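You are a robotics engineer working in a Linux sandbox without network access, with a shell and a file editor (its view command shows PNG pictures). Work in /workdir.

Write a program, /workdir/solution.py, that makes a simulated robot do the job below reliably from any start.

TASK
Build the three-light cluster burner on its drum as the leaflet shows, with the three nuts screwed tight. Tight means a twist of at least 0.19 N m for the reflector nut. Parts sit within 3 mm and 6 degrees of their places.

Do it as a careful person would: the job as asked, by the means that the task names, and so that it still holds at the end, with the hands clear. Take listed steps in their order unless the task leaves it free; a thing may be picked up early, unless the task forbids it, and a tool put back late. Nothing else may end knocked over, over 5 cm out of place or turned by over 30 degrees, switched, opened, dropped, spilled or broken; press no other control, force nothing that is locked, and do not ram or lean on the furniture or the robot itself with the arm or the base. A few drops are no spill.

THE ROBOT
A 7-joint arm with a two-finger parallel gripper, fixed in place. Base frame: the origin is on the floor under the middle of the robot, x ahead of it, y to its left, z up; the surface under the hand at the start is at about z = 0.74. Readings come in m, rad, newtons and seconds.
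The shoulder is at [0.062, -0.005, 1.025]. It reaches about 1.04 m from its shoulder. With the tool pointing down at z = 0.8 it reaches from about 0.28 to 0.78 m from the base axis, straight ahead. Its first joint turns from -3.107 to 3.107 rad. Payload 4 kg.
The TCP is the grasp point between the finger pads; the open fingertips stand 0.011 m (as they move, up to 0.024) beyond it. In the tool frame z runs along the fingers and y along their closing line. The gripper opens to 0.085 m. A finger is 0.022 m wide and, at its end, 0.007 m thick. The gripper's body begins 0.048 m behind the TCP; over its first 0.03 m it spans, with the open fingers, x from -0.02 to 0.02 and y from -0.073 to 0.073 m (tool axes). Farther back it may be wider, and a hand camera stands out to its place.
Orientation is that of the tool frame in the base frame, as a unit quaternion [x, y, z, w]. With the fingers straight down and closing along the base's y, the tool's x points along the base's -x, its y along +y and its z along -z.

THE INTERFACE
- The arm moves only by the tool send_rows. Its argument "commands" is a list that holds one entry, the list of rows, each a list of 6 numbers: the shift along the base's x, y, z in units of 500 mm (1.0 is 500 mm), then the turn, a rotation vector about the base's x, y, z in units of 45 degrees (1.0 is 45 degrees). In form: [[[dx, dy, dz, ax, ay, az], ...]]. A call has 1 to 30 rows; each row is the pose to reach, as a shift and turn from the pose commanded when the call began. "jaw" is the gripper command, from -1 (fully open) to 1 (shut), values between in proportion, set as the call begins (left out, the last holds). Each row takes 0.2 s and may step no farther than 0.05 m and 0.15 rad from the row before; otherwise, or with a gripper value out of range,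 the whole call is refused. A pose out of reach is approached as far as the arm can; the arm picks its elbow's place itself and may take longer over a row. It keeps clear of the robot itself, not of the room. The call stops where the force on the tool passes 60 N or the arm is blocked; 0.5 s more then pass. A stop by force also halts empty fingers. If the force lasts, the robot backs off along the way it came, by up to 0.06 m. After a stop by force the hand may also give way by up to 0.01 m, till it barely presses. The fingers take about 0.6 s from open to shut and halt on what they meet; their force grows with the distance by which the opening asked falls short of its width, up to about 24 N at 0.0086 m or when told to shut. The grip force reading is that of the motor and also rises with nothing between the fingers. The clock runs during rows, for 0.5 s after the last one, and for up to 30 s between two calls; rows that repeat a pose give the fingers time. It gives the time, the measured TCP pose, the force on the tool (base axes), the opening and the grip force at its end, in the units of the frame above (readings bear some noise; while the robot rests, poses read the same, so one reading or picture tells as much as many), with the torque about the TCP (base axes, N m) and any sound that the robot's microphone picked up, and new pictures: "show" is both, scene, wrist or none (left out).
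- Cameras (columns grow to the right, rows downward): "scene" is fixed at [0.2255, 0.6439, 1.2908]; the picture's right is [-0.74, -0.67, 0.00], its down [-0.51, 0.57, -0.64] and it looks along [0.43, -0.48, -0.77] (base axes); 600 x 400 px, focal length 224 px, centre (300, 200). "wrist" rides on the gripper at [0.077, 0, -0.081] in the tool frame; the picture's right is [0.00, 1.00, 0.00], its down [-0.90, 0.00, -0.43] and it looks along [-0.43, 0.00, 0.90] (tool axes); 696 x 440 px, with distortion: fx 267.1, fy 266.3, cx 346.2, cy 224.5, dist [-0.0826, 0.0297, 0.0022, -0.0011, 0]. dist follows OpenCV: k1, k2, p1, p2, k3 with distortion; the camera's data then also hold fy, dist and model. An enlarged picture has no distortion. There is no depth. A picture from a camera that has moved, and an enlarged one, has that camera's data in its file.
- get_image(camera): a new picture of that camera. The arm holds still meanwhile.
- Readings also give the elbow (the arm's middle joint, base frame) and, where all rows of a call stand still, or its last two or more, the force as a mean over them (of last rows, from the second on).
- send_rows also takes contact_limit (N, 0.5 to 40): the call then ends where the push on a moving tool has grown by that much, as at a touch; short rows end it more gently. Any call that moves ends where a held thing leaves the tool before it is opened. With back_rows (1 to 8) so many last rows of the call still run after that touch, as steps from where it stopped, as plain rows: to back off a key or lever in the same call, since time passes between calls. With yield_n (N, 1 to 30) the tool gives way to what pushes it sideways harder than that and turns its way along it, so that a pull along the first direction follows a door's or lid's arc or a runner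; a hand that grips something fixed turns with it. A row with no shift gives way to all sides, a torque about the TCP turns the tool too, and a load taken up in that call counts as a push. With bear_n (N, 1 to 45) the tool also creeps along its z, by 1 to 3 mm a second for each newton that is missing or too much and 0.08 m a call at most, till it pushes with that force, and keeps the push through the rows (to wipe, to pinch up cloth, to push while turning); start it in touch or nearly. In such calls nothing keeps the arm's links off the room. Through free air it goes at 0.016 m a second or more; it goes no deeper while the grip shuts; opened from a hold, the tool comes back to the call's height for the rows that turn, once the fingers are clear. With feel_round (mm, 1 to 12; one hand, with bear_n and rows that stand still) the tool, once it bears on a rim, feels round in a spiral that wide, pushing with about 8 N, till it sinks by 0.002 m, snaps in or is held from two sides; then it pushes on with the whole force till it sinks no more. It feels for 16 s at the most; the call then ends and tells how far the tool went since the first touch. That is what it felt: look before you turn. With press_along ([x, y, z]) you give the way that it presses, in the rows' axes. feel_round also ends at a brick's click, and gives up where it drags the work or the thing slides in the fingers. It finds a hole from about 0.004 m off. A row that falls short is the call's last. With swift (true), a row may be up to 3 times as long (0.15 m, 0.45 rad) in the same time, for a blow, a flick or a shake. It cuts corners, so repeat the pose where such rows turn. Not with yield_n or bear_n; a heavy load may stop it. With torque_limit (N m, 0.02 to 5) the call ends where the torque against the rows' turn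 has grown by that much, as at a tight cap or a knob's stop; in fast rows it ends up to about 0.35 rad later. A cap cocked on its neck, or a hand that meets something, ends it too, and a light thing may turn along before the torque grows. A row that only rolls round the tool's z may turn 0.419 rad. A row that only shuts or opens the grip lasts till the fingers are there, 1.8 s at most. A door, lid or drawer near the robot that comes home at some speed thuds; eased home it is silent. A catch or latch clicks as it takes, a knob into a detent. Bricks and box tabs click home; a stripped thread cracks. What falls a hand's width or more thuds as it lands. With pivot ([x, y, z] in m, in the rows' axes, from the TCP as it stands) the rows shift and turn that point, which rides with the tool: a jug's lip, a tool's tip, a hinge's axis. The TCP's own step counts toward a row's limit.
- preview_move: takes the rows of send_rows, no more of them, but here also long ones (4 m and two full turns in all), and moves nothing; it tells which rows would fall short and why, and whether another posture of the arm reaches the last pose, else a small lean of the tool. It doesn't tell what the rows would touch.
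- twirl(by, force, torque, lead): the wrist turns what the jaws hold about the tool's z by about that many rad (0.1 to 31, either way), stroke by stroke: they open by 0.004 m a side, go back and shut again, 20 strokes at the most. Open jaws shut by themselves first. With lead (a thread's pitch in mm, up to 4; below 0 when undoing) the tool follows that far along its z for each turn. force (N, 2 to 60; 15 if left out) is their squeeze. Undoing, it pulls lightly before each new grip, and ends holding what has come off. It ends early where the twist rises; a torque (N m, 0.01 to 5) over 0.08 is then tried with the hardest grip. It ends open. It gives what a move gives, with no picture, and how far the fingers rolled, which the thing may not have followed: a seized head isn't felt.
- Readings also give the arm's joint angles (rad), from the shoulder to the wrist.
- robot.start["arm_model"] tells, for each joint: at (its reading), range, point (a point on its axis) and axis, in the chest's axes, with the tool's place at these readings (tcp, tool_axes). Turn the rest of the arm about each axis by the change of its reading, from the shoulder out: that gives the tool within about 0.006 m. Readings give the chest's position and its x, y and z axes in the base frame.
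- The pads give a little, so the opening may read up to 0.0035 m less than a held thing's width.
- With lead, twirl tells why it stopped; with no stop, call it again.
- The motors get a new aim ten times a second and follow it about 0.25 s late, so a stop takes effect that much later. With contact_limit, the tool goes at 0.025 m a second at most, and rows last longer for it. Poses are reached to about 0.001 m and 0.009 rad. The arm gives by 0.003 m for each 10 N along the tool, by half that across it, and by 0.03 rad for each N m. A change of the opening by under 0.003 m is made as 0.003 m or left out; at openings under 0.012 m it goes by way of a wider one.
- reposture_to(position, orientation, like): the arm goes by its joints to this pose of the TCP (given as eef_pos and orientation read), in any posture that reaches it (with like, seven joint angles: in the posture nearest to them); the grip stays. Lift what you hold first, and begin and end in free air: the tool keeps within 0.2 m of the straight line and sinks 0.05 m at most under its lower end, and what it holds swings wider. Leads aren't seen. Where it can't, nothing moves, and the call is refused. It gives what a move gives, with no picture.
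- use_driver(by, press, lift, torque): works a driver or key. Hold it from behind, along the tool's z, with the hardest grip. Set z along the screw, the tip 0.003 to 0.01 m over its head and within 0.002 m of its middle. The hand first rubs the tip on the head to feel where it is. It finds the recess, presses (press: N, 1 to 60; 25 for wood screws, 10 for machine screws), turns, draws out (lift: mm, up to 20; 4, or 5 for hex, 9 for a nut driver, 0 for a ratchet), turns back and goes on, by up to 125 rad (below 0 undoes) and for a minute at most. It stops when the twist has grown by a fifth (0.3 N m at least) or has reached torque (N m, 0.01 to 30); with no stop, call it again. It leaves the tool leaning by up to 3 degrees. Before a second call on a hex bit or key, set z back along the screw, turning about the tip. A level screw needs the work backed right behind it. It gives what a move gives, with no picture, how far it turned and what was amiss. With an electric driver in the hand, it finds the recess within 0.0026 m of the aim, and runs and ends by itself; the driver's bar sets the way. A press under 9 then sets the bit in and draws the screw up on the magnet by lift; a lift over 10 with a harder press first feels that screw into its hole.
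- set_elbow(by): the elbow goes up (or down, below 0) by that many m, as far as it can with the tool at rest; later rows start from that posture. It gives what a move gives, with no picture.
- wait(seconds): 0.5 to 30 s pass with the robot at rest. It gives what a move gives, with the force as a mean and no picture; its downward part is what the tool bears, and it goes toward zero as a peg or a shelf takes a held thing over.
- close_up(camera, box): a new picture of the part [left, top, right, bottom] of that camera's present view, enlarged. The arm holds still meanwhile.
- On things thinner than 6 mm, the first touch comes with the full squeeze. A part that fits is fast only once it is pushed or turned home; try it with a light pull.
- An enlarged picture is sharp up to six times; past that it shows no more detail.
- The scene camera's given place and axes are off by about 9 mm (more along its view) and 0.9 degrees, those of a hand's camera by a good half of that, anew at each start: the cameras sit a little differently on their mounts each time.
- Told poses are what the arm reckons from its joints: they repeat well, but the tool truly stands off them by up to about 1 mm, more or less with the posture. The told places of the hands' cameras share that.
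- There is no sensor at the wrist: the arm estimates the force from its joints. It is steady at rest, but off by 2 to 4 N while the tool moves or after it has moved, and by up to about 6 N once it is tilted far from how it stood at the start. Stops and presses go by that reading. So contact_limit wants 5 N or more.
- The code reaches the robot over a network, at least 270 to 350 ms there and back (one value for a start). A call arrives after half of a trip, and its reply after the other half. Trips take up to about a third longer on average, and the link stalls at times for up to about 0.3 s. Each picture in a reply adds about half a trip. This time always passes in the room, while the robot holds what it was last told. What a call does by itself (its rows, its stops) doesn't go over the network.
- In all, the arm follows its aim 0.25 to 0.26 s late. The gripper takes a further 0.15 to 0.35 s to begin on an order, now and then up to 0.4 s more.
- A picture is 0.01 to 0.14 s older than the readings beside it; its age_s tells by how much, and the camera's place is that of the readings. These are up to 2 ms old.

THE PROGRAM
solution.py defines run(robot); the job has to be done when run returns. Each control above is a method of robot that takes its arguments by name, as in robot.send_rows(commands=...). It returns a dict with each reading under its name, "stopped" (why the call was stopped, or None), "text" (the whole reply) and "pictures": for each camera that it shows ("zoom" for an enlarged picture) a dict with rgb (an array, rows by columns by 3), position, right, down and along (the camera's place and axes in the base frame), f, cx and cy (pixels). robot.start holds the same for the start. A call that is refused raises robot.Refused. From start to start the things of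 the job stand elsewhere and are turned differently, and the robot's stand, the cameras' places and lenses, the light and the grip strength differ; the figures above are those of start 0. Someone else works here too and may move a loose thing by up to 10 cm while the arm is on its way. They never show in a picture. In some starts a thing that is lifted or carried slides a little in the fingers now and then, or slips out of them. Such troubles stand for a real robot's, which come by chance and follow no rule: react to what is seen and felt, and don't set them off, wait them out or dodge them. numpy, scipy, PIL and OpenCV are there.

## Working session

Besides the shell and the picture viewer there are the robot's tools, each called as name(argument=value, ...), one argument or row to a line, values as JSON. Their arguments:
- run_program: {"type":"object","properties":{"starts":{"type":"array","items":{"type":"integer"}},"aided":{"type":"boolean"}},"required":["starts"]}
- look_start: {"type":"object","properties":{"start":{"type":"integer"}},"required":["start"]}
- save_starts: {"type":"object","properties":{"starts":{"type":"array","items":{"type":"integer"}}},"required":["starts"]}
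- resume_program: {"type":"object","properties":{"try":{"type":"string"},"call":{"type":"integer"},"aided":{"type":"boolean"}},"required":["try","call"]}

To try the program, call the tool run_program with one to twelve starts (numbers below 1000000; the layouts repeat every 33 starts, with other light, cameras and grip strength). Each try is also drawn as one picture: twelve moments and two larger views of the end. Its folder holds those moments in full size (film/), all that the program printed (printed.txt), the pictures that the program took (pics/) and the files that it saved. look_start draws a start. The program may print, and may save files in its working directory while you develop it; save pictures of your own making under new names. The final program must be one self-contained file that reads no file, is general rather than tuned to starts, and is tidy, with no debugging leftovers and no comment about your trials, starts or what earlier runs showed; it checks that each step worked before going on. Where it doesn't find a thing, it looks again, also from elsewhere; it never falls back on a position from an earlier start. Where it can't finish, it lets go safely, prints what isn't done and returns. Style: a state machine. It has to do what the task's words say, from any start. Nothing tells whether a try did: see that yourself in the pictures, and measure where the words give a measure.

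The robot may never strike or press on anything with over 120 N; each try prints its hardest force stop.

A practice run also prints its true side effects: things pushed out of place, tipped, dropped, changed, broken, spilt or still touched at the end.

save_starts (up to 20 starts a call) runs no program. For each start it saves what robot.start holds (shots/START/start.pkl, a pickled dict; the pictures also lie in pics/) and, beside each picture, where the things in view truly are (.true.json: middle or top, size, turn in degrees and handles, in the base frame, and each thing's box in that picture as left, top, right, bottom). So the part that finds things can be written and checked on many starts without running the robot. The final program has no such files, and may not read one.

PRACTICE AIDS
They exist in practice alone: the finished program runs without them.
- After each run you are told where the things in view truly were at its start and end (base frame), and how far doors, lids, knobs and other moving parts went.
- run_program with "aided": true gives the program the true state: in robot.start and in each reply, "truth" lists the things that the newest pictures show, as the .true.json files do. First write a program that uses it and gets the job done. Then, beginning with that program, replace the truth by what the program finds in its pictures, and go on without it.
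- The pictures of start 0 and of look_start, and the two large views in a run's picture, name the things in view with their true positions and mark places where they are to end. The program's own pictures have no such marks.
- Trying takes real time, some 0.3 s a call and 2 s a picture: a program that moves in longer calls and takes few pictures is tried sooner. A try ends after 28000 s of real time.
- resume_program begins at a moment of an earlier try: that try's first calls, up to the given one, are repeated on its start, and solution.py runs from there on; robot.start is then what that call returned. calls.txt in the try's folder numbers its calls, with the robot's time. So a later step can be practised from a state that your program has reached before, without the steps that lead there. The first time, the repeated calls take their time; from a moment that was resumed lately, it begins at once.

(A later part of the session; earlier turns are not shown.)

run_program(
  starts=[0,1,9,11,13,22,24,26,27,28,30,31],
  aided=true,
)

```text
start 0: the program ran to its end; ended at 54 s after 25 calls; force stops 0; side effects: none; picture: runs/009_start0/film.png
truly, at the start (base frame, m): cluster drum middle [0.461, 0.368, 0.78], turned -86.0 degrees; spacer sleeve middle [0.341, 0.652, 0.76], turned -16.0 degrees; clay nozzle middle [0.371, 0.165, 0.766], turned -2.0 degrees; round mantle middle [0.456, 0.18, 0.77], turned 107.0 degrees; spacer sleeve middle [0.381, 0.612, 0.76], turned -151.0 degrees; clay nozzle middle [0.317, -0.005, 0.766], turned -147.0 degrees; round mantle middle [0.309, 0.213, 0.77], turned 124.0 degrees; spacer sleeve middle [0.379, 0.573, 0.76], turned -175.0 degrees; clay nozzle middle [0.404, 0.019, 0.766], turned 126.0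 degrees; round mantle middle [0.569, -0.107, 0.753], turned -108.0 degrees; enamel reflector middle [0.512, 0.579, 0.762], turned 5.0 degrees; pilot tube middle [0.483, 0.737, 0.797], turned -86.0 degrees; reflector nut middle [0.355, 0.2, 0.756], turned -90.0 degrees; reflector nut middle [0.328, 0.137, 0.756], turned 102.0 degrees; reflector nut middle [0.539, 0.225, 0.756], turned 112.0 degrees; cluster burner parts board middle [0.445, 0.12, 0.745], turned -90.0 degrees
truly, at the end (base frame, m): cluster drum middle [0.461, 0.368, 0.78], turned -86.0 degrees; spacer sleeve middle [0.341, 0.652, 0.76], turned -16.0 degrees; clay nozzle middle [0.371, 0.165, 0.766], turned -2.0 degrees; round mantle middle [0.456, 0.18, 0.77], turned 107.0 degrees; spacer sleeve middle [0.381, 0.612, 0.76], turned -151.0 degrees; clay nozzle middle [0.317, -0.005, 0.766], turned -147.0 degrees; round mantle middle [0.309, 0.213, 0.77], turned 124.0 degrees; spacer sleeve middle [0.379, 0.573, 0.76], turned -175.0 degrees; clay nozzle middle [0.404, 0.019, 0.766], turned 126.0 degrees; enamel reflector middle [0.512, 0.579, 0.762], turned 5.0 degrees; pilot tube middle [0.483, 0.737, 0.797], turned -86.0 degrees; reflector nut middle [0.355, 0.2, 0.756], turned -90.0 degrees; reflector nut middle [0.328, 0.137, 0.756], turned 102.0 degrees; reflector nut middle [0.539, 0.225, 0.756], turned 112.0 degrees; cluster burner parts board middle [0.445, 0.12, 0.745], turned -90.0 degrees; cluster burner leaflet middle [0.805, 0.44, 0.873], turned -80.0 degrees
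True [ 0.7 -0.1 -0.   2.1 -0.   0.9  0. ] [0.  0.3 0.7]
True [ 0.2 -0.2  0.5  2.2  0.1  0.9 -0.2] [-0.2 -0.8 -1. ]
True [ 0.2  0.5  0.5  1.4 -0.3  1.1  0.2] [-0.1  0.8 -0.5]
True [ 0.7  0.5  0.3  1.4 -0.2  1.   0.1] [-0.1 -0.1 -0.1]
True [ 0.8  1.   0.2  0.5 -0.2  1.3  0.1] [ 0.1 -0.5 -0.2]
True [ 1.2  1.   0.1  0.5 -0.1  1.3  0. ] [-0.5  0.5  0.5]
True [ 1.2  0.5  0.2  1.4 -0.1  1.   0.1] [ 0.4 -0.2  0.1]
True [ 0.9  0.6  0.3  1.4 -0.2  1.2  0.1] [-0.1 -0.3  0. ] [0.447 0.355 0.947]
True [ 0.7  0.6 -0.2  1.3  0.2  1.1  1.8] [0.5 0.  0.3] [0.47  0.363 0.929]
True [ 1.1  0.7  0.7  1.4 -0.6  1.2 -1.5] [ 0.2 -0.2 -0.9] [0.457 0.378 0.929]
True [ 1.6  0.4  0.4  2.2  1.2  0.5 -2.2] [ 0.   0.2 -0.2] [0.35  0.352 0.899]
True [-0.5  0.7 -1.   2.2  3.1 -0.2 -2. ] [-0.2 -0.5  0.2] [0.435 0.259 0.899]

start 1: the program ran to its end; ended at 54 s after 25 calls; force stops 0; side effects: none; picture: runs/009_start1/film.png
truly, at the start (base frame, m): cluster drum middle [0.427, 0.431, 0.78], turned -18.0 degrees; spacer sleeve middle [0.379, 0.846, 0.75], turned 176.0 degrees; clay nozzle middle [0.412, 0.061, 0.766], turned 179.0 degrees; round mantle middle [0.524, 0.268, 0.77], turned 25.0 degrees; spacer sleeve middle [0.307, 0.774, 0.76], turned 42.0 degrees; clay nozzle middle [0.44, 0.192, 0.766], turned 85.0 degrees; round mantle middle [0.485, 0.167, 0.77], turned -167.0 degrees; spacer sleeve middle [0.307, 0.66, 0.76], turned -144.0 degrees; clay nozzle middle [0.312, 0.164, 0.766], turned 92.0 degrees; round mantle middle [0.579, 0.115, 0.77], turned -60.0 degrees; enamel reflector middle [0.428, 0.672, 0.762], turned -81.0 degrees; pilot tube middle [0.485, 0.785, 0.797], turned -90.0 degrees; reflector nut middle [0.364, 0.077, 0.756], turned -119.0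 degrees; reflector nut middle [0.318, 0.073, 0.756], turned 95.0 degrees; reflector nut middle [0.47, 0.259, 0.756], turned -86.0 degrees; cluster burner parts board middle [0.441, 0.162, 0.745], turned -88.0 degrees
truly, at the end (base frame, m): cluster drum middle [0.427, 0.431, 0.78], turned -18.0 degrees; spacer sleeve middle [0.379, 0.846, 0.75], turned 176.0 degrees; round mantle middle [0.524, 0.268, 0.77], turned 25.0 degrees; spacer sleeve middle [0.307, 0.774, 0.76], turned 42.0 degrees; clay nozzle middle [0.44, 0.192, 0.766], turned 85.0 degrees; spacer sleeve middle [0.307, 0.66, 0.76], turned -144.0 degrees; clay nozzle middle [0.312, 0.164, 0.766], turned 92.0 degrees; round mantle middle [0.579, 0.115, 0.77], turned -60.0 degrees; enamel reflector middle [0.428, 0.672, 0.762], turned -81.0 degrees; pilot tube middle [0.485, 0.785, 0.797], turned -90.0 degrees; reflector nut middle [0.47, 0.259, 0.756], turned -86.0 degrees; cluster burner parts board middle [0.441, 0.162, 0.745], turned -88.0 degrees; cluster burner parts board middle [0.445, 0.69, 0.757], turned -90.0 degrees; cluster burner leaflet middle [0.816, 0.495, 0.873], turned -73.0 degrees
True [ 0.8 -0.1  0.1  2.1  0.   0.9 -0. ] [ 0.   0.  -0.2]
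True [ 0.3 -0.2  0.5  2.2  0.1  0.9 -0.2] [-0.  -0.4 -0. ]
True [ 0.2  0.5  0.5  1.4 -0.3  1.1  0.2] [0.3 0.2 0.1]
True [ 0.7  0.5  0.3  1.4 -0.2  1.   0.1] [-0.4  0.1  0.3]
True [ 0.8  1.   0.2  0.5 -0.2  1.3  0.1] [-0.2  0.1 -0.1]
True [ 1.2  1.   0.1  0.5 -0.1  1.3  0. ] [-0.3 -0.2 -0.2]
True [ 1.2  0.5  0.2  1.4 -0.1  1.   0.1] [ 0.3 -0.1  0.2]
True [ 1.   0.6  0.2  1.3 -0.2  1.2  0.1] [ 0.  -0.1  0.1] [0.415 0.417 0.947]
True [ 0.8  0.7 -0.2  1.2  0.2  1.2  1.7] [0.4 0.2 0.1] [0.437 0.427 0.929]
True [ 1.2  0.7  0.6  1.3 -0.5  1.3 -1.5] [ 0.1  0.5 -0.1] [0.422 0.44  0.929]
True [ 1.7  0.5  0.4  2.1  1.1  0.5 -2.1] [-0.3 -0.5 -0.3] [0.319 0.402 0.899]
True [-0.3  0.7 -1.   2.1  3.1 -0.2 -2. ] [ 0.3 -0.1  0.5] [0.415 0.32  0.899]

start 9: the program ran to its end; ended at 53 s after 25 calls; force stops 0; side effects: none; picture: runs/009_start9/film.png
truly, at the start (base frame, m): cluster drum middle [0.427, 0.469, 0.78], turned 3.0 degrees; spacer sleeve middle [0.378, 0.813, 0.76], turned -86.0 degrees; clay nozzle middle [0.418, 0.113, 0.766], turned 171.0 degrees; round mantle middle [0.404, 0.173, 0.77], turned -107.0 degrees; spacer sleeve middle [0.309, 0.641, 0.76], turned 154.0 degrees; clay nozzle middle [0.382, 0.231, 0.766], turned 143.0 degrees; round mantle middle [0.35, 0.113, 0.77], turned 92.0 degrees; spacer sleeve middle [0.401, 0.745, 0.76], turned 67.0 degrees; clay nozzle middle [0.459, 0.298, 0.766], turned -39.0 degrees; round mantle middle [0.495, 0.123, 0.77], turned 92.0 degrees; enamel reflector middle [0.536, 0.635, 0.762], turned -88.0 degrees; pilot tube middle [0.485, 0.835, 0.797], turned -90.0 degrees; reflector nut middle [0.39, 0.312, 0.756], turned 0.0 degrees; reflector nut middle [0.326, 0.245, 0.756], turned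 -118.0 degrees; reflector nut middle [0.338, 0.314, 0.756], turned 148.0 degrees; cluster burner parts board middle [0.421, 0.218, 0.745], turned -88.0 degrees
truly, at the end (base frame, m): cluster drum middle [0.427, 0.469, 0.78], turned 3.0 degrees; spacer sleeve middle [0.378, 0.813, 0.76], turned -86.0 degrees; spacer sleeve middle [0.309, 0.641, 0.76], turned 154.0 degrees; round mantle middle [0.35, 0.113, 0.77], turned 92.0 degrees; spacer sleeve middle [0.401, 0.745, 0.76], turned 67.0 degrees; clay nozzle middle [0.459, 0.298, 0.766], turned -39.0 degrees; round mantle middle [0.495, 0.123, 0.77], turned 92.0 degrees; enamel reflector middle [0.536, 0.635, 0.762], turned -88.0 degrees; pilot tube middle [0.485, 0.835, 0.797], turned -90.0 degrees; reflector nut middle [0.39, 0.312, 0.756], turned 0.0 degrees; reflector nut middle [0.338, 0.314, 0.756], turned 148.0 degrees; cluster burner parts board middle [0.421, 0.218, 0.745], turned -88.0 degrees; cluster burner leaflet middle [0.762, 0.391, 0.873], turned -98.0 degrees; cluster burner parts board middle [0.445, 0.74, 0.757], turned -90.0 degrees
True [ 0.7 -0.1 -0.   2.1 -0.   0.9  0. ] [-0.1  0.3  0.1]
True [ 0.3 -0.2  0.5  2.1  0.1  0.9 -0.2] [ 0.3 -0.6 -0.3]
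True [ 0.2  0.5  0.5  1.4 -0.3  1.1  0.2] [ 0.1 -0.  -0. ]
True [ 0.7  0.5  0.3  1.4 -0.2  1.   0.1] [-0.4  0.2 -0. ]
True [ 0.8  1.   0.2  0.5 -0.2  1.3  0.1] [-0.3 -0.   0.5]
True [ 1.2  1.   0.1  0.5 -0.1  1.3  0. ] [-0.1  0.1 -0.6]
True [ 1.2  0.5  0.2  1.4 -0.1  1.   0.1] [ 0.2 -0.3  0.3]
True [ 1.   0.7  0.2  1.2 -0.1  1.3  0.1] [ 0.1 -0.5  0. ] [0.415 0.454 0.947]
True [ 0.8  0.8 -0.2  1.1  0.2  1.3  1.7] [0.2 0.4 0.5] [0.437 0.465 0.929]
True [ 1.1  0.8  0.6  1.1 -0.5  1.3 -1.6] [0.7 0.1 0.2] [0.421 0.478 0.929]
True [ 1.7  0.5  0.4  2.   1.   0.4 -2. ] [-0.2 -0.1  0.2] [0.32  0.435 0.899]
True [-0.   0.6 -0.6  2.   2.3 -0.4 -1.3] [ 0.1 -0.1 -0.6] [0.42  0.357 0.899]

start 11: the program ran to its end; ended at 53 s after 25 calls; force stops 0; side effects: none; picture: runs/009_start11/film.png
truly, at the start (base frame, m): cluster drum middle [0.598, 0.377, 0.78], turned -21.0 degrees; spacer sleeve middle [0.576, 0.748, 0.76], turned 173.0 degrees; clay nozzle middle [0.498, -0.008, 0.766], turned 160.0 degrees; round mantle middle [0.359, -0.044, 0.753], turned -68.0 degrees; spacer sleeve middle [0.428, 0.609, 0.76], turned -166.0 degrees; clay nozzle middle [0.425, 0.221, 0.766], turned 103.0 degrees; round mantle middle [0.625, 0.146, 0.77], turned 0.0 degrees; spacer sleeve middle [0.511, 0.648, 0.76], turned -153.0 degrees; clay nozzle middle [0.477, 0.126, 0.766], turned -161.0 degrees; round mantle middle [0.665, -0.011, 0.77], turned -128.0 degrees; enamel reflector middle [0.613, 0.581, 0.762], turned -10.0 degrees; pilot tube middle [0.614, 0.74, 0.797], turned -94.0 degrees; reflector nut middle [0.419, 0.085, 0.756], turned -91.0 degrees; reflector nut middle [0.56, 0.165, 0.756], turned -176.0 degrees; reflector nut middle [0.462,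 0.18, 0.756], turned 33.0 degrees; cluster burner parts board middle [0.545, 0.12, 0.745], turned -90.0 degrees
truly, at the end (base frame, m): cluster drum middle [0.598, 0.377, 0.78], turned -21.0 degrees; spacer sleeve middle [0.576, 0.748, 0.76], turned 173.0 degrees; clay nozzle middle [0.498, -0.008, 0.766], turned 160.0 degrees; round mantle middle [0.359, -0.044, 0.753], turned -68.0 degrees; spacer sleeve middle [0.428, 0.609, 0.76], turned -166.0 degrees; clay nozzle middle [0.425, 0.221, 0.766], turned 103.0 degrees; round mantle middle [0.625, 0.146, 0.77], turned 0.0 degrees; spacer sleeve middle [0.511, 0.648, 0.76], turned -153.0 degrees; clay nozzle middle [0.477, 0.126, 0.766], turned -161.0 degrees; enamel reflector middle [0.613, 0.581, 0.762], turned -10.0 degrees; pilot tube middle [0.614, 0.74, 0.797], turned -94.0 degrees; reflector nut middle [0.419, 0.085, 0.756], turned -91.0 degrees; reflector nut middle [0.56, 0.165, 0.756], turned -176.0 degrees; reflector nut middle [0.462, 0.18, 0.756], turned 33.0 degrees; cluster burner parts board middle [0.545, 0.12, 0.745], turned -90.0 degrees; cluster burner leaflet middle [0.896, 0.424, 0.873], turned -92.0 degrees
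True [ 0.7 -0.1 -0.   2.1 -0.   0.9  0. ] [0.  0.2 0.2]
True [ 0.3 -0.2  0.5  2.2  0.1  0.9 -0.2] [ 0.1 -0.2 -0.5]
True [ 0.2  0.5  0.5  1.4 -0.3  1.1  0.2] [ 0.5 -0.2 -0.4]
True [ 0.7  0.5  0.3  1.4 -0.2  1.   0.1] [-0.6  0.9  0.3]
True [ 0.8  1.   0.2  0.5 -0.2  1.3  0.1] [-0.2 -0.1 -0. ]
True [ 1.2  1.   0.1  0.5 -0.1  1.3  0. ] [-0.1 -0.3 -0.3]
True [ 1.2  0.5  0.2  1.4 -0.1  1.   0.1] [-0.3 -0.3  0.5]
True [ 0.7  0.9  0.3  0.8 -0.2  1.5  0.1] [0.2 0.3 0. ] [0.582 0.366 0.947]
True [ 0.6  0.9 -0.   0.8  0.1  1.4  1.9] [0.1 0.2 0.2] [0.606 0.371 0.929]
True [ 0.7  1.   0.4  0.8 -0.5  1.5 -1.7] [0.5 0.1 0.3] [0.595 0.387 0.929]
True [ 1.5  0.7  0.8  1.9  0.4  0.3 -1.3] [ 0.2 -0.2 -0.2] [0.486 0.376 0.899]
True [ 0.2  0.6  0.1  1.8  1.9 -0.7 -1.2] [ 0.3 -0.4  0.1] [0.558 0.272 0.899]

start 13: the program ran to its end; ended at 51 s after 25 calls; force stops 0; side effects: none; picture: runs/009_start13/film.png
truly, at the start (base frame, m): cluster drum middle [0.527, 0.381, 0.78], turned -80.0 degrees; spacer sleeve middle [0.504, 0.788, 0.75], turned -75.0 degrees; clay nozzle middle [0.384, 0.211, 0.766], turned 79.0 degrees; round mantle middle [0.535, 0.219, 0.77], turned -77.0 degrees; spacer sleeve middle [0.373, 0.649, 0.76], turned 159.0 degrees; clay nozzle middle [0.36, 0.104, 0.766], turned 92.0 degrees; round mantle middle [0.409, 0.002, 0.77], turned 97.0 degrees; spacer sleeve middle [0.364, 0.725, 0.76], turned 109.0 degrees; clay nozzle middle [0.603, 0.223, 0.766], turned -155.0 degrees; round mantle middle [0.583, 0.08, 0.77], turned 50.0 degrees; enamel reflector middle [0.535, 0.6, 0.762], turned -90.0 degrees; pilot tube middle [0.535, 0.735, 0.797], turned -90.0 degrees; reflector nut middle [0.47, 0.118, 0.756], turned -144.0 degrees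; reflector nut middle [0.423, 0.05, 0.756], turned -44.0 degrees; reflector nut middle [0.516, 0.157, 0.756], turned -133.0 degrees; cluster burner parts board middle [0.497, 0.126, 0.745], turned -87.0 degrees
truly, at the end (base frame, m): cluster drum middle [0.527, 0.381, 0.78], turned -80.0 degrees; spacer sleeve middle [0.504, 0.788, 0.75], turned -75.0 degrees; clay nozzle middle [0.384, 0.211, 0.766], turned 79.0 degrees; round mantle middle [0.535, 0.219, 0.77], turned -77.0 degrees; spacer sleeve middle [0.373, 0.649, 0.76], turned 159.0 degrees; clay nozzle middle [0.36, 0.104, 0.766], turned 92.0 degrees; round mantle middle [0.409, 0.002, 0.77], turned 97.0 degrees; spacer sleeve middle [0.364, 0.725, 0.76], turned 109.0 degrees; clay nozzle middle [0.603, 0.223, 0.766], turned -155.0 degrees; round mantle middle [0.583, 0.08, 0.77], turned 50.0 degrees; enamel reflector middle [0.535, 0.6, 0.762], turned -90.0 degrees; pilot tube middle [0.535, 0.735, 0.797], turned -90.0 degrees; reflector nut middle [0.47, 0.118, 0.756], turned -144.0 degrees; reflector nut middle [0.423, 0.05, 0.756], turned -44.0 degrees; reflector nut middle [0.516, 0.157, 0.756], turned -133.0 degrees; cluster burner parts board middle [0.497, 0.126, 0.745], turned -87.0 degrees
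True [ 0.8 -0.1  0.   2.1  0.   0.9 -0. ] [0.1 0.2 0.3]
True [ 0.3 -0.2  0.5  2.1  0.1  0.9 -0.2] [-0.3 -0.2  0.1]
True [ 0.2  0.5  0.5  1.4 -0.3  1.1  0.2] [ 0.2 -0.2 -1.1]
True [ 0.7  0.5  0.3  1.4 -0.2  1.   0.1] [-0.   0.7 -0.3]
True [ 0.8  1.   0.2  0.5 -0.2  1.3  0.1] [-0.8 -0.   0.5]
True [ 1.2  1.   0.1  0.5 -0.1  1.3  0. ] [-0.1  0.2 -0. ]
True [ 1.2  0.5  0.2  1.4 -0.1  1.   0.1] [-0.2 -0.5  1.1]
True [ 0.8  0.7  0.3  1.1 -0.2  1.3  0.1] [ 0.7 -0.5 -1.1] [0.512 0.369 0.947]
True [ 0.7  0.8 -0.1  1.1  0.2  1.3  1.8] [-0.   0.6  0.3] [0.536 0.375 0.929]
True [ 0.9  0.8  0.6  1.1 -0.6  1.3 -1.6] [ 0.4 -0.3  0.2] [0.524 0.391 0.929]
True [ 1.8  0.7  0.9  2.   0.2  0.3 -1.2] [-0.5  0.2 -0.2] [0.415 0.372 0.899]
True [ 0.5  0.5  0.4  2.   1.8 -0.8 -0.9] [ 0.1  0.  -0.6] [0.495 0.274 0.899]

start 22: the program ran to its end; ended at 52 s after 25 calls; force stops 0; side effects: none; picture: runs/009_start22/film.png
truly, at the start (base frame, m): cluster drum middle [0.458, 0.347, 0.78], turned -88.0 degrees; spacer sleeve middle [0.603, 0.628, 0.75], turned -87.0 degrees; clay nozzle middle [0.383, 0.077, 0.766], turned 37.0 degrees; round mantle middle [0.509, 0.166, 0.77], turned 39.0 degrees; spacer sleeve middle [0.321, 0.666, 0.76], turned 156.0 degrees; clay nozzle middle [0.307, -0.007, 0.766], turned 104.0 degrees; round mantle middle [0.502, 0.117, 0.77], turned 13.0 degrees; spacer sleeve middle [0.384, 0.488, 0.76], turned -90.0 degrees; clay nozzle middle [0.315, 0.055, 0.766], turned -22.0 degrees; round mantle middle [0.513, -0.05, 0.77], turned 68.0 degrees; enamel reflector middle [0.485, 0.55, 0.762], turned -90.0 degrees; pilot tube middle [0.485, 0.685, 0.797], turned -90.0 degrees; reflector nut middle [0.437, 0.089, 0.756], turned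 -55.0 degrees; reflector nut middle [0.374, 0.133, 0.756], turned -50.0 degrees; reflector nut middle [0.436, 0.014, 0.756], turned 147.0 degrees; cluster burner parts board middle [0.445, 0.59, 0.757], turned -90.0 degrees
truly, at the end (base frame, m): cluster drum middle [0.458, 0.347, 0.78], turned -88.0 degrees; spacer sleeve middle [0.603, 0.628, 0.75], turned -87.0 degrees; round mantle middle [0.509, 0.166, 0.77], turned 39.0 degrees; spacer sleeve middle [0.321, 0.666, 0.76], turned 156.0 degrees; clay nozzle middle [0.307, -0.007, 0.766], turned 104.0 degrees; round mantle middle [0.502, 0.117, 0.77], turned 13.0 degrees; spacer sleeve middle [0.384, 0.488, 0.76], turned -90.0 degrees; clay nozzle middle [0.315, 0.055, 0.766], turned -22.0 degrees; round mantle middle [0.513, -0.05, 0.77], turned 68.0 degrees; enamel reflector middle [0.485, 0.55, 0.762], turned -90.0 degrees; pilot tube middle [0.485, 0.685, 0.797], turned -90.0 degrees; reflector nut middle [0.437, 0.089, 0.756], turned -55.0 degrees; reflector nut middle [0.374, 0.133, 0.756], turned -50.0 degrees; cluster burner parts board middle [0.438, 0.048, 0.745], turned -79.0 degrees; cluster burner parts board middle [0.445, 0.59, 0.757], turned -90.0 degrees; cluster burner leaflet middle [0.816, 0.272, 0.873], turned -85.0 degrees
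True [ 0.8 -0.1  0.   2.1  0.   0.9  0. ] [-0.1 -0.2  0.3]
True [ 0.2 -0.2  0.5  2.1  0.1  0.9 -0.2] [-0.1 -0.6 -0.4]
True [ 0.2  0.5  0.5  1.4 -0.3  1.1  0.2] [ 0.4  0.2 -0.6]
True [ 0.7  0.5  0.3  1.4 -0.2  1.   0.1] [0.2 0.7 0.1]
True [ 0.8  1.   0.2  0.5 -0.2  1.3  0. ] [-0.6  0.3 -0.2]
True [ 1.2  1.   0.1  0.5 -0.1  1.3  0. ] [-0.4  0.2  0.4]
True [ 1.2  0.5  0.2  1.4 -0.1  1.   0.1] [ 0.1 -0.5 -0.1]
True [ 0.9  0.6  0.3  1.4 -0.2  1.2  0.1] [ 0.4  0.1 -0.5] [0.444 0.335 0.947]
True [ 0.7  0.6 -0.1  1.4  0.2  1.1  1.7] [-0.3 -0.3  0.7] [0.467 0.342 0.929]
True [ 1.1  0.7  0.7  1.4 -0.6  1.2 -1.5] [0.3 0.  0.6] [0.454 0.357 0.929]
True [ 1.6  0.4  0.5  2.2  1.2  0.5 -2.2] [-0.1 -0.5 -0.2] [0.347 0.334 0.899]
True [-0.6  0.7 -1.1  2.2  3.1 -0.2 -2. ] [-0.4  0.6 -0. ] [0.43  0.239 0.899]

start 24: the program ran to its end; ended at 54 s after 25 calls; force stops 0; side effects: none; picture: runs/009_start24/film.png
truly, at the start (base frame, m): cluster drum middle [0.473, 0.469, 0.78], turned -103.0 degrees; spacer sleeve middle [0.609, 0.768, 0.75], turned -96.0 degrees; clay nozzle middle [0.489, 0.307, 0.766], turned 81.0 degrees; round mantle middle [0.539, 0.312, 0.77], turned 50.0 degrees; spacer sleeve middle [0.316, 0.851, 0.76], turned 32.0 degrees; clay nozzle middle [0.307, 0.29, 0.766], turned -59.0 degrees; round mantle middle [0.339, 0.219, 0.77], turned 156.0 degrees; spacer sleeve middle [0.321, 0.631, 0.76], turned -59.0 degrees; clay nozzle middle [0.431, 0.18, 0.766], turned 105.0 degrees; round mantle middle [0.578, 0.127, 0.77], turned 113.0 degrees; enamel reflector middle [0.444, 0.725, 0.762], turned -16.0 degrees; pilot tube middle [0.485, 0.835, 0.797], turned -90.0 degrees; reflector nut middle [0.375, 0.268, 0.756], turned 176.0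 degrees; reflector nut middle [0.398, 0.223, 0.756], turned -163.0 degrees; reflector nut middle [0.382, 0.136, 0.756], turned 1.0 degrees
truly, at the end (base frame, m): cluster drum middle [0.473, 0.469, 0.78], turned -103.0 degrees; spacer sleeve middle [0.609, 0.768, 0.75], turned -96.0 degrees; clay nozzle middle [0.489, 0.307, 0.766], turned 81.0 degrees; round mantle middle [0.539, 0.312, 0.77], turned 50.0 degrees; spacer sleeve middle [0.316, 0.851, 0.76], turned 32.0 degrees; clay nozzle middle [0.307, 0.29, 0.766], turned -59.0 degrees; round mantle middle [0.339, 0.219, 0.77], turned 156.0 degrees; spacer sleeve middle [0.321, 0.631, 0.76], turned -59.0 degrees; clay nozzle middle [0.431, 0.18, 0.766], turned 105.0 degrees; enamel reflector middle [0.444, 0.725, 0.762], turned -16.0 degrees; pilot tube middle [0.485, 0.835, 0.797], turned -90.0 degrees; reflector nut middle [0.375, 0.268, 0.756], turned 176.0 degrees; reflector nut middle [0.398, 0.223, 0.756], turned -163.0 degrees; reflector nut middle [0.382, 0.136, 0.756], turned 1.0 degrees; cluster burner parts board middle [0.445, 0.22, 0.745], turned -90.0 degrees; cluster burner leaflet middle [0.804, 0.492, 0.873], turned -109.0 degrees
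True [ 0.7 -0.1 -0.   2.1 -0.   0.9  0. ] [ 0.4 -0.3 -0.3]
True [ 0.3 -0.2  0.5  2.2  0.1  0.9 -0.2] [-0.6 -0.6 -0. ]
True [ 0.2  0.5  0.5  1.4 -0.3  1.1  0.2] [-0.2  1.1 -0.2]
True [ 0.7  0.5  0.3  1.4 -0.2  1.   0.1] [-0.4  0.2  0.4]
True [ 0.8  1.   0.2  0.5 -0.2  1.3  0.1] [-0.3 -0.3 -0.3]
True [ 1.2  1.   0.1  0.5 -0.1  1.3  0. ] [-0.1 -0.   0.3]
True [ 1.2  0.5  0.2  1.4 -0.1  1.   0.1] [ 0.6 -0.2  0.4]
True [ 1.   0.8  0.2  1.  -0.2  1.4  0.1] [-0.1 -0.5  0.2] [0.46  0.455 0.947]
True [ 0.8  0.8 -0.1  0.9  0.2  1.3  1.8] [ 0.5  1.1 -0.1] [0.483 0.465 0.929]
True [ 1.   0.9  0.5  1.  -0.5  1.4 -1.6] [-0.3  0.4  0.5] [0.468 0.478 0.929]
True [ 1.9  0.7  0.8  2.   0.3  0.3 -1.3] [ 0.1 -0.3  0.3] [0.364 0.442 0.899]
True [ 0.6  0.6  0.3  2.   1.8 -0.8 -1. ] [ 0.2 -0.1  0.4] [0.459 0.358 0.899]

start 26: the program ran to its end; ended at 50 s after 24 calls; force stops 0; side effects: none; picture: runs/009_start26/film.png
truly, at the start (base frame, m): cluster drum middle [0.598, 0.433, 0.78], turned -163.0 degrees; spacer sleeve middle [0.597, 0.74, 0.76], turned 32.0 degrees; clay nozzle middle [0.495, 0.178, 0.766], turned -23.0 degrees; round mantle middle [0.6, 0.274, 0.77], turned 110.0 degrees; spacer sleeve middle [0.438, 0.61, 0.76], turned 52.0 degrees; clay nozzle middle [0.502, 0.094, 0.766], turned -85.0 degrees; round mantle middle [0.553, 0.208, 0.77], turned 1.0 degrees; spacer sleeve middle [0.432, 0.752, 0.76], turned 127.0 degrees; clay nozzle middle [0.425, 0.205, 0.766], turned -140.0 degrees; round mantle middle [0.64, 0.063, 0.77], turned -171.0 degrees; enamel reflector middle [0.584, 0.63, 0.762], turned -92.0 degrees; pilot tube middle [0.61, 0.786, 0.797], turned -90.0 degrees; reflector nut middle [0.632, 0.166, 0.756], turned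 42.0 degrees; reflector nut middle [0.412, 0.258, 0.756], turned 36.0 degrees; reflector nut middle [0.426, 0.062, 0.756], turned 44.0 degrees
truly, at the end (base frame, m): cluster drum middle [0.598, 0.433, 0.78], turned -163.0 degrees; spacer sleeve middle [0.597, 0.74, 0.76], turned 32.0 degrees; clay nozzle middle [0.495, 0.178, 0.766], turned -23.0 degrees; round mantle middle [0.6, 0.274, 0.77], turned 110.0 degrees; spacer sleeve middle [0.438, 0.61, 0.76], turned 52.0 degrees; clay nozzle middle [0.502, 0.094, 0.766], turned -85.0 degrees; spacer sleeve middle [0.432, 0.752, 0.76], turned 127.0 degrees; clay nozzle middle [0.425, 0.205, 0.766], turned -140.0 degrees; enamel reflector middle [0.584, 0.63, 0.762], turned -92.0 degrees; pilot tube middle [0.61, 0.786, 0.797], turned -90.0 degrees; reflector nut middle [0.632, 0.166, 0.756], turned 42.0 degrees; reflector nut middle [0.412, 0.258, 0.756], turned 36.0 degrees; reflector nut middle [0.426, 0.062, 0.756], turned 44.0 degrees; cluster burner parts board middle [0.544, 0.18, 0.745], turned -93.0 degrees; cluster burner leaflet middle [0.917, 0.474, 0.873], turned -99.0 degrees; cluster burner parts board middle [0.569, 0.691, 0.757], turned -90.0 degrees
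True [ 0.7 -0.1  0.   2.1 -0.   0.9  0. ] [0.2 0.2 0.1]
True [ 0.3 -0.2  0.5  2.2  0.1  0.9 -0.2] [-0.5 -0.8  0.3]
True [ 0.2  0.5  0.5  1.4 -0.3  1.1  0.2] [ 0.2  0.1 -0.3]
True [ 0.7  0.5  0.3  1.4 -0.2  1.   0.1] [-0.2  0.9  0.1]
True [ 0.8  1.   0.2  0.5 -0.2  1.3  0.1] [-0.4 -0.3 -0.5]
True [ 1.2  1.   0.1  0.5 -0.1  1.3  0. ] [-0.4 -0.2  0.1]
True [ 1.2  0.5  0.2  1.4 -0.1  1.   0.1] [ 0.2 -1.   0.6]
True [ 0.7  1.   0.3  0.5 -0.2  1.6  0.1] [0.5 0.3 0. ] [0.583 0.421 0.947]
True [0.7 1.1 0.1 0.5 0.  1.6 1.9] [ 0.1  0.2 -0.1] [0.607 0.427 0.929]
False [ 0.7  1.3  0.7  0.  -0.6  1.9  1.1] [  7.6 -13.3  -1.2] [0.595 0.443 0.929]
True [ 1.8  1.   1.3  1.8 -0.9  0.5 -0.2] [-0.1 -0.3  0.4] [0.486 0.425 0.899]
True [-0.2  0.8 -0.8  1.7 -0.1  0.4  1. ] [0.7 0.1 0.8] [0.565 0.326 0.899]

start 27: the program ran to its end; ended at 55 s after 25 calls; force stops 0; side effects: none; picture: runs/009_start27/film.png
truly, at the start (base frame, m): cluster drum middle [0.611, 0.367, 0.78], turned -80.0 degrees; spacer sleeve middle [0.646, 0.774, 0.76], turned -24.0 degrees; clay nozzle middle [0.533, 0.223, 0.766], turned -31.0 degrees; round mantle middle [0.658, 0.201, 0.77], turned -90.0 degrees; spacer sleeve middle [0.523, 0.613, 0.76], turned 132.0 degrees; clay nozzle middle [0.479, 0.093, 0.766], turned -70.0 degrees; round mantle middle [0.658, 0.121, 0.77], turned -90.0 degrees; spacer sleeve middle [0.502, 0.545, 0.76], turned -16.0 degrees; clay nozzle middle [0.525, -0.006, 0.766], turned -77.0 degrees; round mantle middle [0.666, -0.127, 0.753], turned -153.0 degrees; enamel reflector middle [0.672, 0.584, 0.762], turned 120.0 degrees; pilot tube middle [0.651, 0.737, 0.797], turned -95.0 degrees; reflector nut middle [0.457, 0.008, 0.756], turned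 144.0 degrees; reflector nut middle [0.618, 0.191, 0.756], turned 87.0 degrees; reflector nut middle [0.543, 0.17, 0.756], turned -113.0 degrees; cluster burner parts board middle [0.578, 0.122, 0.745], turned -90.0 degrees
truly, at the end (base frame, m): cluster drum middle [0.611, 0.367, 0.78], turned -80.0 degrees; spacer sleeve middle [0.646, 0.774, 0.76], turned -24.0 degrees; clay nozzle middle [0.533, 0.223, 0.766], turned -31.0 degrees; round mantle middle [0.658, 0.201, 0.77], turned -90.0 degrees; spacer sleeve middle [0.523, 0.613, 0.76], turned 132.0 degrees; clay nozzle middle [0.479, 0.093, 0.766], turned -70.0 degrees; round mantle middle [0.658, 0.121, 0.77], turned -90.0 degrees; spacer sleeve middle [0.502, 0.545, 0.76], turned -16.0 degrees; clay nozzle middle [0.525, -0.006, 0.766], turned -77.0 degrees; enamel reflector middle [0.672, 0.584, 0.762], turned 120.0 degrees; pilot tube middle [0.651, 0.737, 0.797], turned -95.0 degrees; reflector nut middle [0.457, 0.008, 0.756], turned 144.0 degrees; reflector nut middle [0.618, 0.191, 0.756], turned 87.0 degrees; reflector nut middle [0.543, 0.17, 0.756], turned -113.0 degrees; cluster burner parts board middle [0.578, 0.122, 0.745], turned -90.0 degrees; cluster burner leaflet middle [0.952, 0.401, 0.873], turned -102.0 degrees
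True [ 0.8 -0.1  0.   2.1  0.   0.9  0. ] [ 0.  -0.1  0.2]
True [ 0.3 -0.2  0.5  2.2  0.1  0.9 -0.2] [-0.  -0.5 -0.3]
True [ 0.2  0.5  0.5  1.4 -0.3  1.1  0.2] [-0.1  0.6 -0.2]
True [ 0.7  0.5  0.3  1.4 -0.2  1.   0.1] [-0.2  1.   0.3]
True [ 0.8  1.   0.2  0.5 -0.2  1.3  0.1] [-0.2  0.1 -0.3]
True [ 1.2  1.   0.2  0.5 -0.2  1.3  0. ] [ 0.2 -0.4 -0.4]
True [ 1.2  0.5  0.2  1.4 -0.1  1.   0.1] [-0.  -0.5 -0. ]
True [ 0.7  0.9  0.3  0.8 -0.2  1.5  0.1] [ 0.5 -0.6 -0.3] [0.595 0.357 0.947]
True [ 0.6  1.  -0.   0.7  0.1  1.4  1.9] [0.1 0.1 0.3] [0.619 0.361 0.929]
True [ 0.7  1.   0.4  0.7 -0.4  1.5 -1.7] [ 0.3 -0.2 -0.1] [0.609 0.377 0.929]
True [ 1.5  0.7  0.7  1.8  0.4  0.3 -1.3] [0.4 0.3 0.1] [0.499 0.369 0.899]
True [ 0.2  0.6  0.1  1.8  2.  -0.7 -1.2] [-0.4  0.1  0.2] [0.569 0.263 0.899]

start 28: the program ran to its end; ended at 52 s after 25 calls; force stops 0; side effects: none; picture: runs/009_start28/film.png
truly, at the start (base frame, m): cluster drum middle [0.581, 0.38, 0.78], turned 118.0 degrees; spacer sleeve middle [0.628, 0.772, 0.76], turned -4.0 degrees; clay nozzle middle [0.529, 0.029, 0.766], turned 93.0 degrees; round mantle middle [0.58, 0.225, 0.77], turned 116.0 degrees; spacer sleeve middle [0.412, 0.695, 0.76], turned 75.0 degrees; clay nozzle middle [0.593, 0.169, 0.766], turned 48.0 degrees; round mantle middle [0.625, 0.12, 0.77], turned -90.0 degrees; spacer sleeve middle [0.433, 0.594, 0.76], turned 24.0 degrees; clay nozzle middle [0.504, 0.142, 0.766], turned 20.0 degrees; round mantle middle [0.615, 0.056, 0.77], turned 145.0 degrees; enamel reflector middle [0.537, 0.597, 0.762], turned 176.0 degrees; pilot tube middle [0.565, 0.735, 0.797], turned -92.0 degrees; reflector nut middle [0.493, 0.21, 0.756], turned 3.0 degrees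; reflector nut middle [0.456, -0.005, 0.756], turned 164.0 degrees; reflector nut middle [0.406, 0.17, 0.756], turned -169.0 degrees; cluster burner parts board middle [0.521, 0.642, 0.757], turned -92.0 degrees
truly, at the end (base frame, m): cluster drum middle [0.581, 0.38, 0.78], turned 118.0 degrees; spacer sleeve middle [0.628, 0.772, 0.76], turned -4.0 degrees; clay nozzle middle [0.529, 0.029, 0.766], turned 93.0 degrees; round mantle middle [0.58, 0.225, 0.77], turned 116.0 degrees; spacer sleeve middle [0.412, 0.695, 0.76], turned 75.0 degrees; clay nozzle middle [0.593, 0.169, 0.766], turned 48.0 degrees; round mantle middle [0.625, 0.12, 0.77], turned -90.0 degrees; spacer sleeve middle [0.433, 0.594, 0.76], turned 24.0 degrees; enamel reflector middle [0.537, 0.597, 0.762], turned 176.0 degrees; pilot tube middle [0.565, 0.735, 0.797], turned -92.0 degrees; reflector nut middle [0.493, 0.21, 0.756], turned 3.0 degrees; reflector nut middle [0.456, -0.005, 0.756], turned 164.0 degrees; reflector nut middle [0.406, 0.17, 0.756], turned -169.0 degrees; cluster burner parts board middle [0.545, 0.12, 0.745], turned -90.0 degrees; cluster burner leaflet middle [0.92, 0.291, 0.873], turned -83.0 degrees; cluster burner parts board middle [0.521, 0.642, 0.757], turned -92.0 degrees
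True [ 0.8 -0.1  0.1  2.1  0.   0.9 -0. ] [ 0.  -0.2  0.6]
True [ 0.3 -0.2  0.5  2.1  0.1  0.9 -0.2] [-0.2 -1.  -0.8]
True [ 0.2  0.5  0.5  1.4 -0.3  1.1  0.2] [ 0.4  0.9 -0.5]
True [ 0.7  0.5  0.3  1.4 -0.2  1.   0.1] [-0.4  1.2  0.1]
True [ 0.8  1.   0.2  0.5 -0.2  1.3  0.1] [-1.  -0.  -0.2]
True [ 1.2  1.   0.2  0.5 -0.1  1.3  0. ] [ 0.7 -0.5 -0.3]
True [ 1.2  0.5  0.2  1.4 -0.1  1.   0.1] [ 0.2 -0.   0.6]
True [ 0.7  0.9  0.3  0.9 -0.2  1.4  0.1] [1.1 0.1 0. ] [0.566 0.369 0.947]
True [ 0.7  0.9 -0.   0.8  0.1  1.4  1.8] [-0.9  0.4  0.4] [0.589 0.374 0.929]
True [ 0.8  0.9  0.5  0.8 -0.5  1.4 -1.7] [-0.   0.1  0.4] [0.578 0.39  0.929]
True [ 1.6  0.7  0.8  1.9  0.3  0.3 -1.2] [-0.3 -0.3 -0. ] [0.469 0.377 0.899]
True [ 0.3  0.6  0.1  1.9  1.9 -0.7 -1.1] [ 0.3 -0.2 -0.4] [0.543 0.274 0.899]

start 30: the program ran to its end; ended at 52 s after 25 calls; force stops 0; side effects: none; picture: runs/009_start30/film.png
truly, at the start (base frame, m): cluster drum middle [0.59, 0.324, 0.78], turned -124.0 degrees; spacer sleeve middle [0.505, 0.708, 0.76], turned 48.0 degrees; clay nozzle middle [0.523, -0.004, 0.766], turned -165.0 degrees; round mantle middle [0.409, 0.099, 0.77], turned 95.0 degrees; spacer sleeve middle [0.431, 0.618, 0.76], turned 19.0 degrees; clay nozzle middle [0.531, 0.03, 0.766], turned 173.0 degrees; round mantle middle [0.483, 0.116, 0.77], turned 52.0 degrees; spacer sleeve middle [0.464, 0.542, 0.76], turned 150.0 degrees; clay nozzle middle [0.407, 0.146, 0.766], turned 24.0 degrees; round mantle middle [0.664, -0.052, 0.77], turned 70.0 degrees; enamel reflector middle [0.583, 0.556, 0.762], turned -88.0 degrees; pilot tube middle [0.58, 0.691, 0.797], turned -88.0 degrees; reflector nut middle [0.403, -0.061, 0.753], turned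 3.0 degrees; reflector nut middle [0.611, 0.109, 0.756], turned 140.0 degrees; reflector nut middle [0.557, 0.076, 0.756], turned 21.0 degrees; cluster burner parts board middle [0.542, 0.595, 0.757], turned -88.0 degrees
truly, at the end (base frame, m): cluster drum middle [0.59, 0.324, 0.78], turned -124.0 degrees; spacer sleeve middle [0.505, 0.708, 0.76], turned 48.0 degrees; round mantle middle [0.409, 0.099, 0.77], turned 95.0 degrees; spacer sleeve middle [0.431, 0.618, 0.76], turned 19.0 degrees; round mantle middle [0.483, 0.116, 0.77], turned 52.0 degrees; spacer sleeve middle [0.464, 0.542, 0.76], turned 150.0 degrees; clay nozzle middle [0.407, 0.146, 0.766], turned 24.0 degrees; round mantle middle [0.664, -0.052, 0.77], turned 70.0 degrees; enamel reflector middle [0.583, 0.556, 0.762], turned -88.0 degrees; pilot tube middle [0.58, 0.691, 0.797], turned -88.0 degrees; reflector nut middle [0.403, -0.061, 0.753], turned 3.0 degrees; reflector nut middle [0.611, 0.109, 0.756], turned 140.0 degrees; reflector nut middle [0.557, 0.076, 0.756], turned 21.0 degrees; cluster burner parts board middle [0.545, 0.07, 0.745], turned -90.0 degrees; cluster burner leaflet middle [0.832, 0.246, 0.873], turned -86.0 degrees; cluster burner parts board middle [0.542, 0.595, 0.757], turned -88.0 degrees
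True [ 0.8 -0.1  0.   2.1  0.   0.9 -0. ] [0.1 0.1 0.6]
True [ 0.2 -0.2  0.5  2.1  0.1  0.9 -0.1] [-0.5 -0.7 -0.4]
True [ 0.2  0.5  0.5  1.4 -0.3  1.1  0.2] [ 0.4  0.2 -0.7]
True [ 0.7  0.5  0.3  1.4 -0.1  1.   0.1] [-0.2  0.3  0.1]
True [ 0.8  1.   0.2  0.5 -0.2  1.3  0.1] [-0.5 -0.1  0.1]
True [ 1.2  1.   0.1  0.5 -0.1  1.3  0. ] [-0.2 -0.2 -0.2]
True [ 1.2  0.5  0.2  1.4 -0.1  1.   0.1] [-0.  -0.1 -0.2]
True [ 0.7  0.8  0.3  1.  -0.2  1.4  0.1] [ 0.3 -0.6 -0.2] [0.574 0.314 0.947]
True [ 0.5  0.8 -0.1  1.   0.1  1.3  1.8] [0.  0.7 0.4] [0.598 0.317 0.929]
True [ 0.8  0.9  0.6  1.  -0.6  1.4 -1.6] [ 0.1 -0.1  0.3] [0.588 0.334 0.929]
True [ 1.6  0.7  0.9  2.   0.2  0.3 -1.2] [ 0.3 -0.2 -0. ] [0.478 0.33  0.899]
True [ 0.2  0.5  0.2  2.   1.9 -0.7 -1. ] [-0.1 -0.1 -0.4] [0.544 0.222 0.899]

start 31: the program ran to its end; ended at 57 s after 25 calls; force stops 0; side effects: none; picture: runs/009_start31/film.png
truly, at the start (base frame, m): cluster drum middle [0.45, 0.341, 0.78], turned -75.0 degrees; spacer sleeve middle [0.584, 0.713, 0.76], turned 163.0 degrees; clay nozzle middle [0.467, 0.096, 0.766], turned 136.0 degrees; round mantle middle [0.531, 0.113, 0.77], turned -140.0 degrees; spacer sleeve middle [0.323, 0.664, 0.76], turned -120.0 degrees; clay nozzle middle [0.308, 0.09, 0.766], turned -95.0 degrees; round mantle middle [0.337, -0.057, 0.77], turned 131.0 degrees; spacer sleeve middle [0.401, 0.542, 0.76], turned -29.0 degrees; clay nozzle middle [0.398, 0.142, 0.766], turned 112.0 degrees; round mantle middle [0.431, -0.161, 0.753], turned -62.0 degrees; enamel reflector middle [0.524, 0.577, 0.762], turned 173.0 degrees; pilot tube middle [0.501, 0.685, 0.797], turned -92.0 degrees; reflector nut middle [0.436, 0.011, 0.756], turned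 -156.0 degrees; reflector nut middle [0.386, -0.002, 0.756], turned 133.0 degrees; reflector nut middle [0.404, 0.095, 0.756], turned 90.0 degrees; cluster burner parts board middle [0.446, 0.067, 0.745], turned -90.0 degrees
truly, at the end (base frame, m): cluster drum middle [0.45, 0.341, 0.78], turned -75.0 degrees; spacer sleeve middle [0.584, 0.713, 0.76], turned 163.0 degrees; clay nozzle middle [0.467, 0.096, 0.766], turned 136.0 degrees; round mantle middle [0.531, 0.113, 0.77], turned -140.0 degrees; spacer sleeve middle [0.323, 0.664, 0.76], turned -120.0 degrees; clay nozzle middle [0.308, 0.09, 0.766], turned -95.0 degrees; round mantle middle [0.337, -0.057, 0.77], turned 131.0 degrees; spacer sleeve middle [0.401, 0.542, 0.76], turned -29.0 degrees; clay nozzle middle [0.398, 0.142, 0.766], turned 112.0 degrees; enamel reflector middle [0.524, 0.577, 0.762], turned 173.0 degrees; pilot tube middle [0.501, 0.685, 0.797], turned -92.0 degrees; reflector nut middle [0.404, 0.095, 0.756], turned 90.0 degrees; cluster burner parts board middle [0.446, 0.067, 0.745], turned -90.0 degrees; cluster burner leaflet middle [0.787, 0.322, 0.873], turned -86.0 degrees; cluster burner parts board middle [0.457, 0.592, 0.757], turned -92.0 degrees
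True [ 0.7 -0.1 -0.   2.1 -0.   0.9  0. ] [-0.5  0.5  0.4]
True [ 0.3 -0.2  0.5  2.1  0.1  0.9 -0.2] [-0.  -1.1 -0.1]
True [ 0.2  0.5  0.5  1.4 -0.3  1.1  0.2] [ 0.8  0.6 -0.7]
True [ 0.7  0.5  0.3  1.4 -0.2  1.   0.1] [ 0.1 -0.1 -0.1]
True [ 0.8  1.   0.2  0.5 -0.2  1.3  0.1] [ 0.5 -0.1  0.1]
True [ 1.2  1.   0.1  0.5 -0.1  1.3  0. ] [-0.4 -0.2 -0.1]
True [ 1.2  0.5  0.2  1.4 -0.1  1.   0.1] [ 0.1 -0.3  0.1]
True [ 0.9  0.5  0.3  1.5 -0.2  1.2  0.1] [ 0.7 -0.7  0.2] [0.436 0.329 0.947]
True [ 0.7  0.6 -0.1  1.4  0.2  1.1  1.7] [-0.3  0.6 -0.3] [0.459 0.336 0.929]
True [ 1.1  0.7  0.7  1.5 -0.6  1.2 -1.4] [ 0.3 -0.2 -0.4] [0.446 0.351 0.929]
True [ 1.7  0.4  0.5  2.3  1.2  0.5 -2.2] [-0.5 -0.4 -0.1] [0.339 0.328 0.899]
True [-0.6  0.7 -1.1  2.2  3.1 -0.2 -2. ] [ 0.4  0.4 -0. ] [0.422 0.233 0.899]
```

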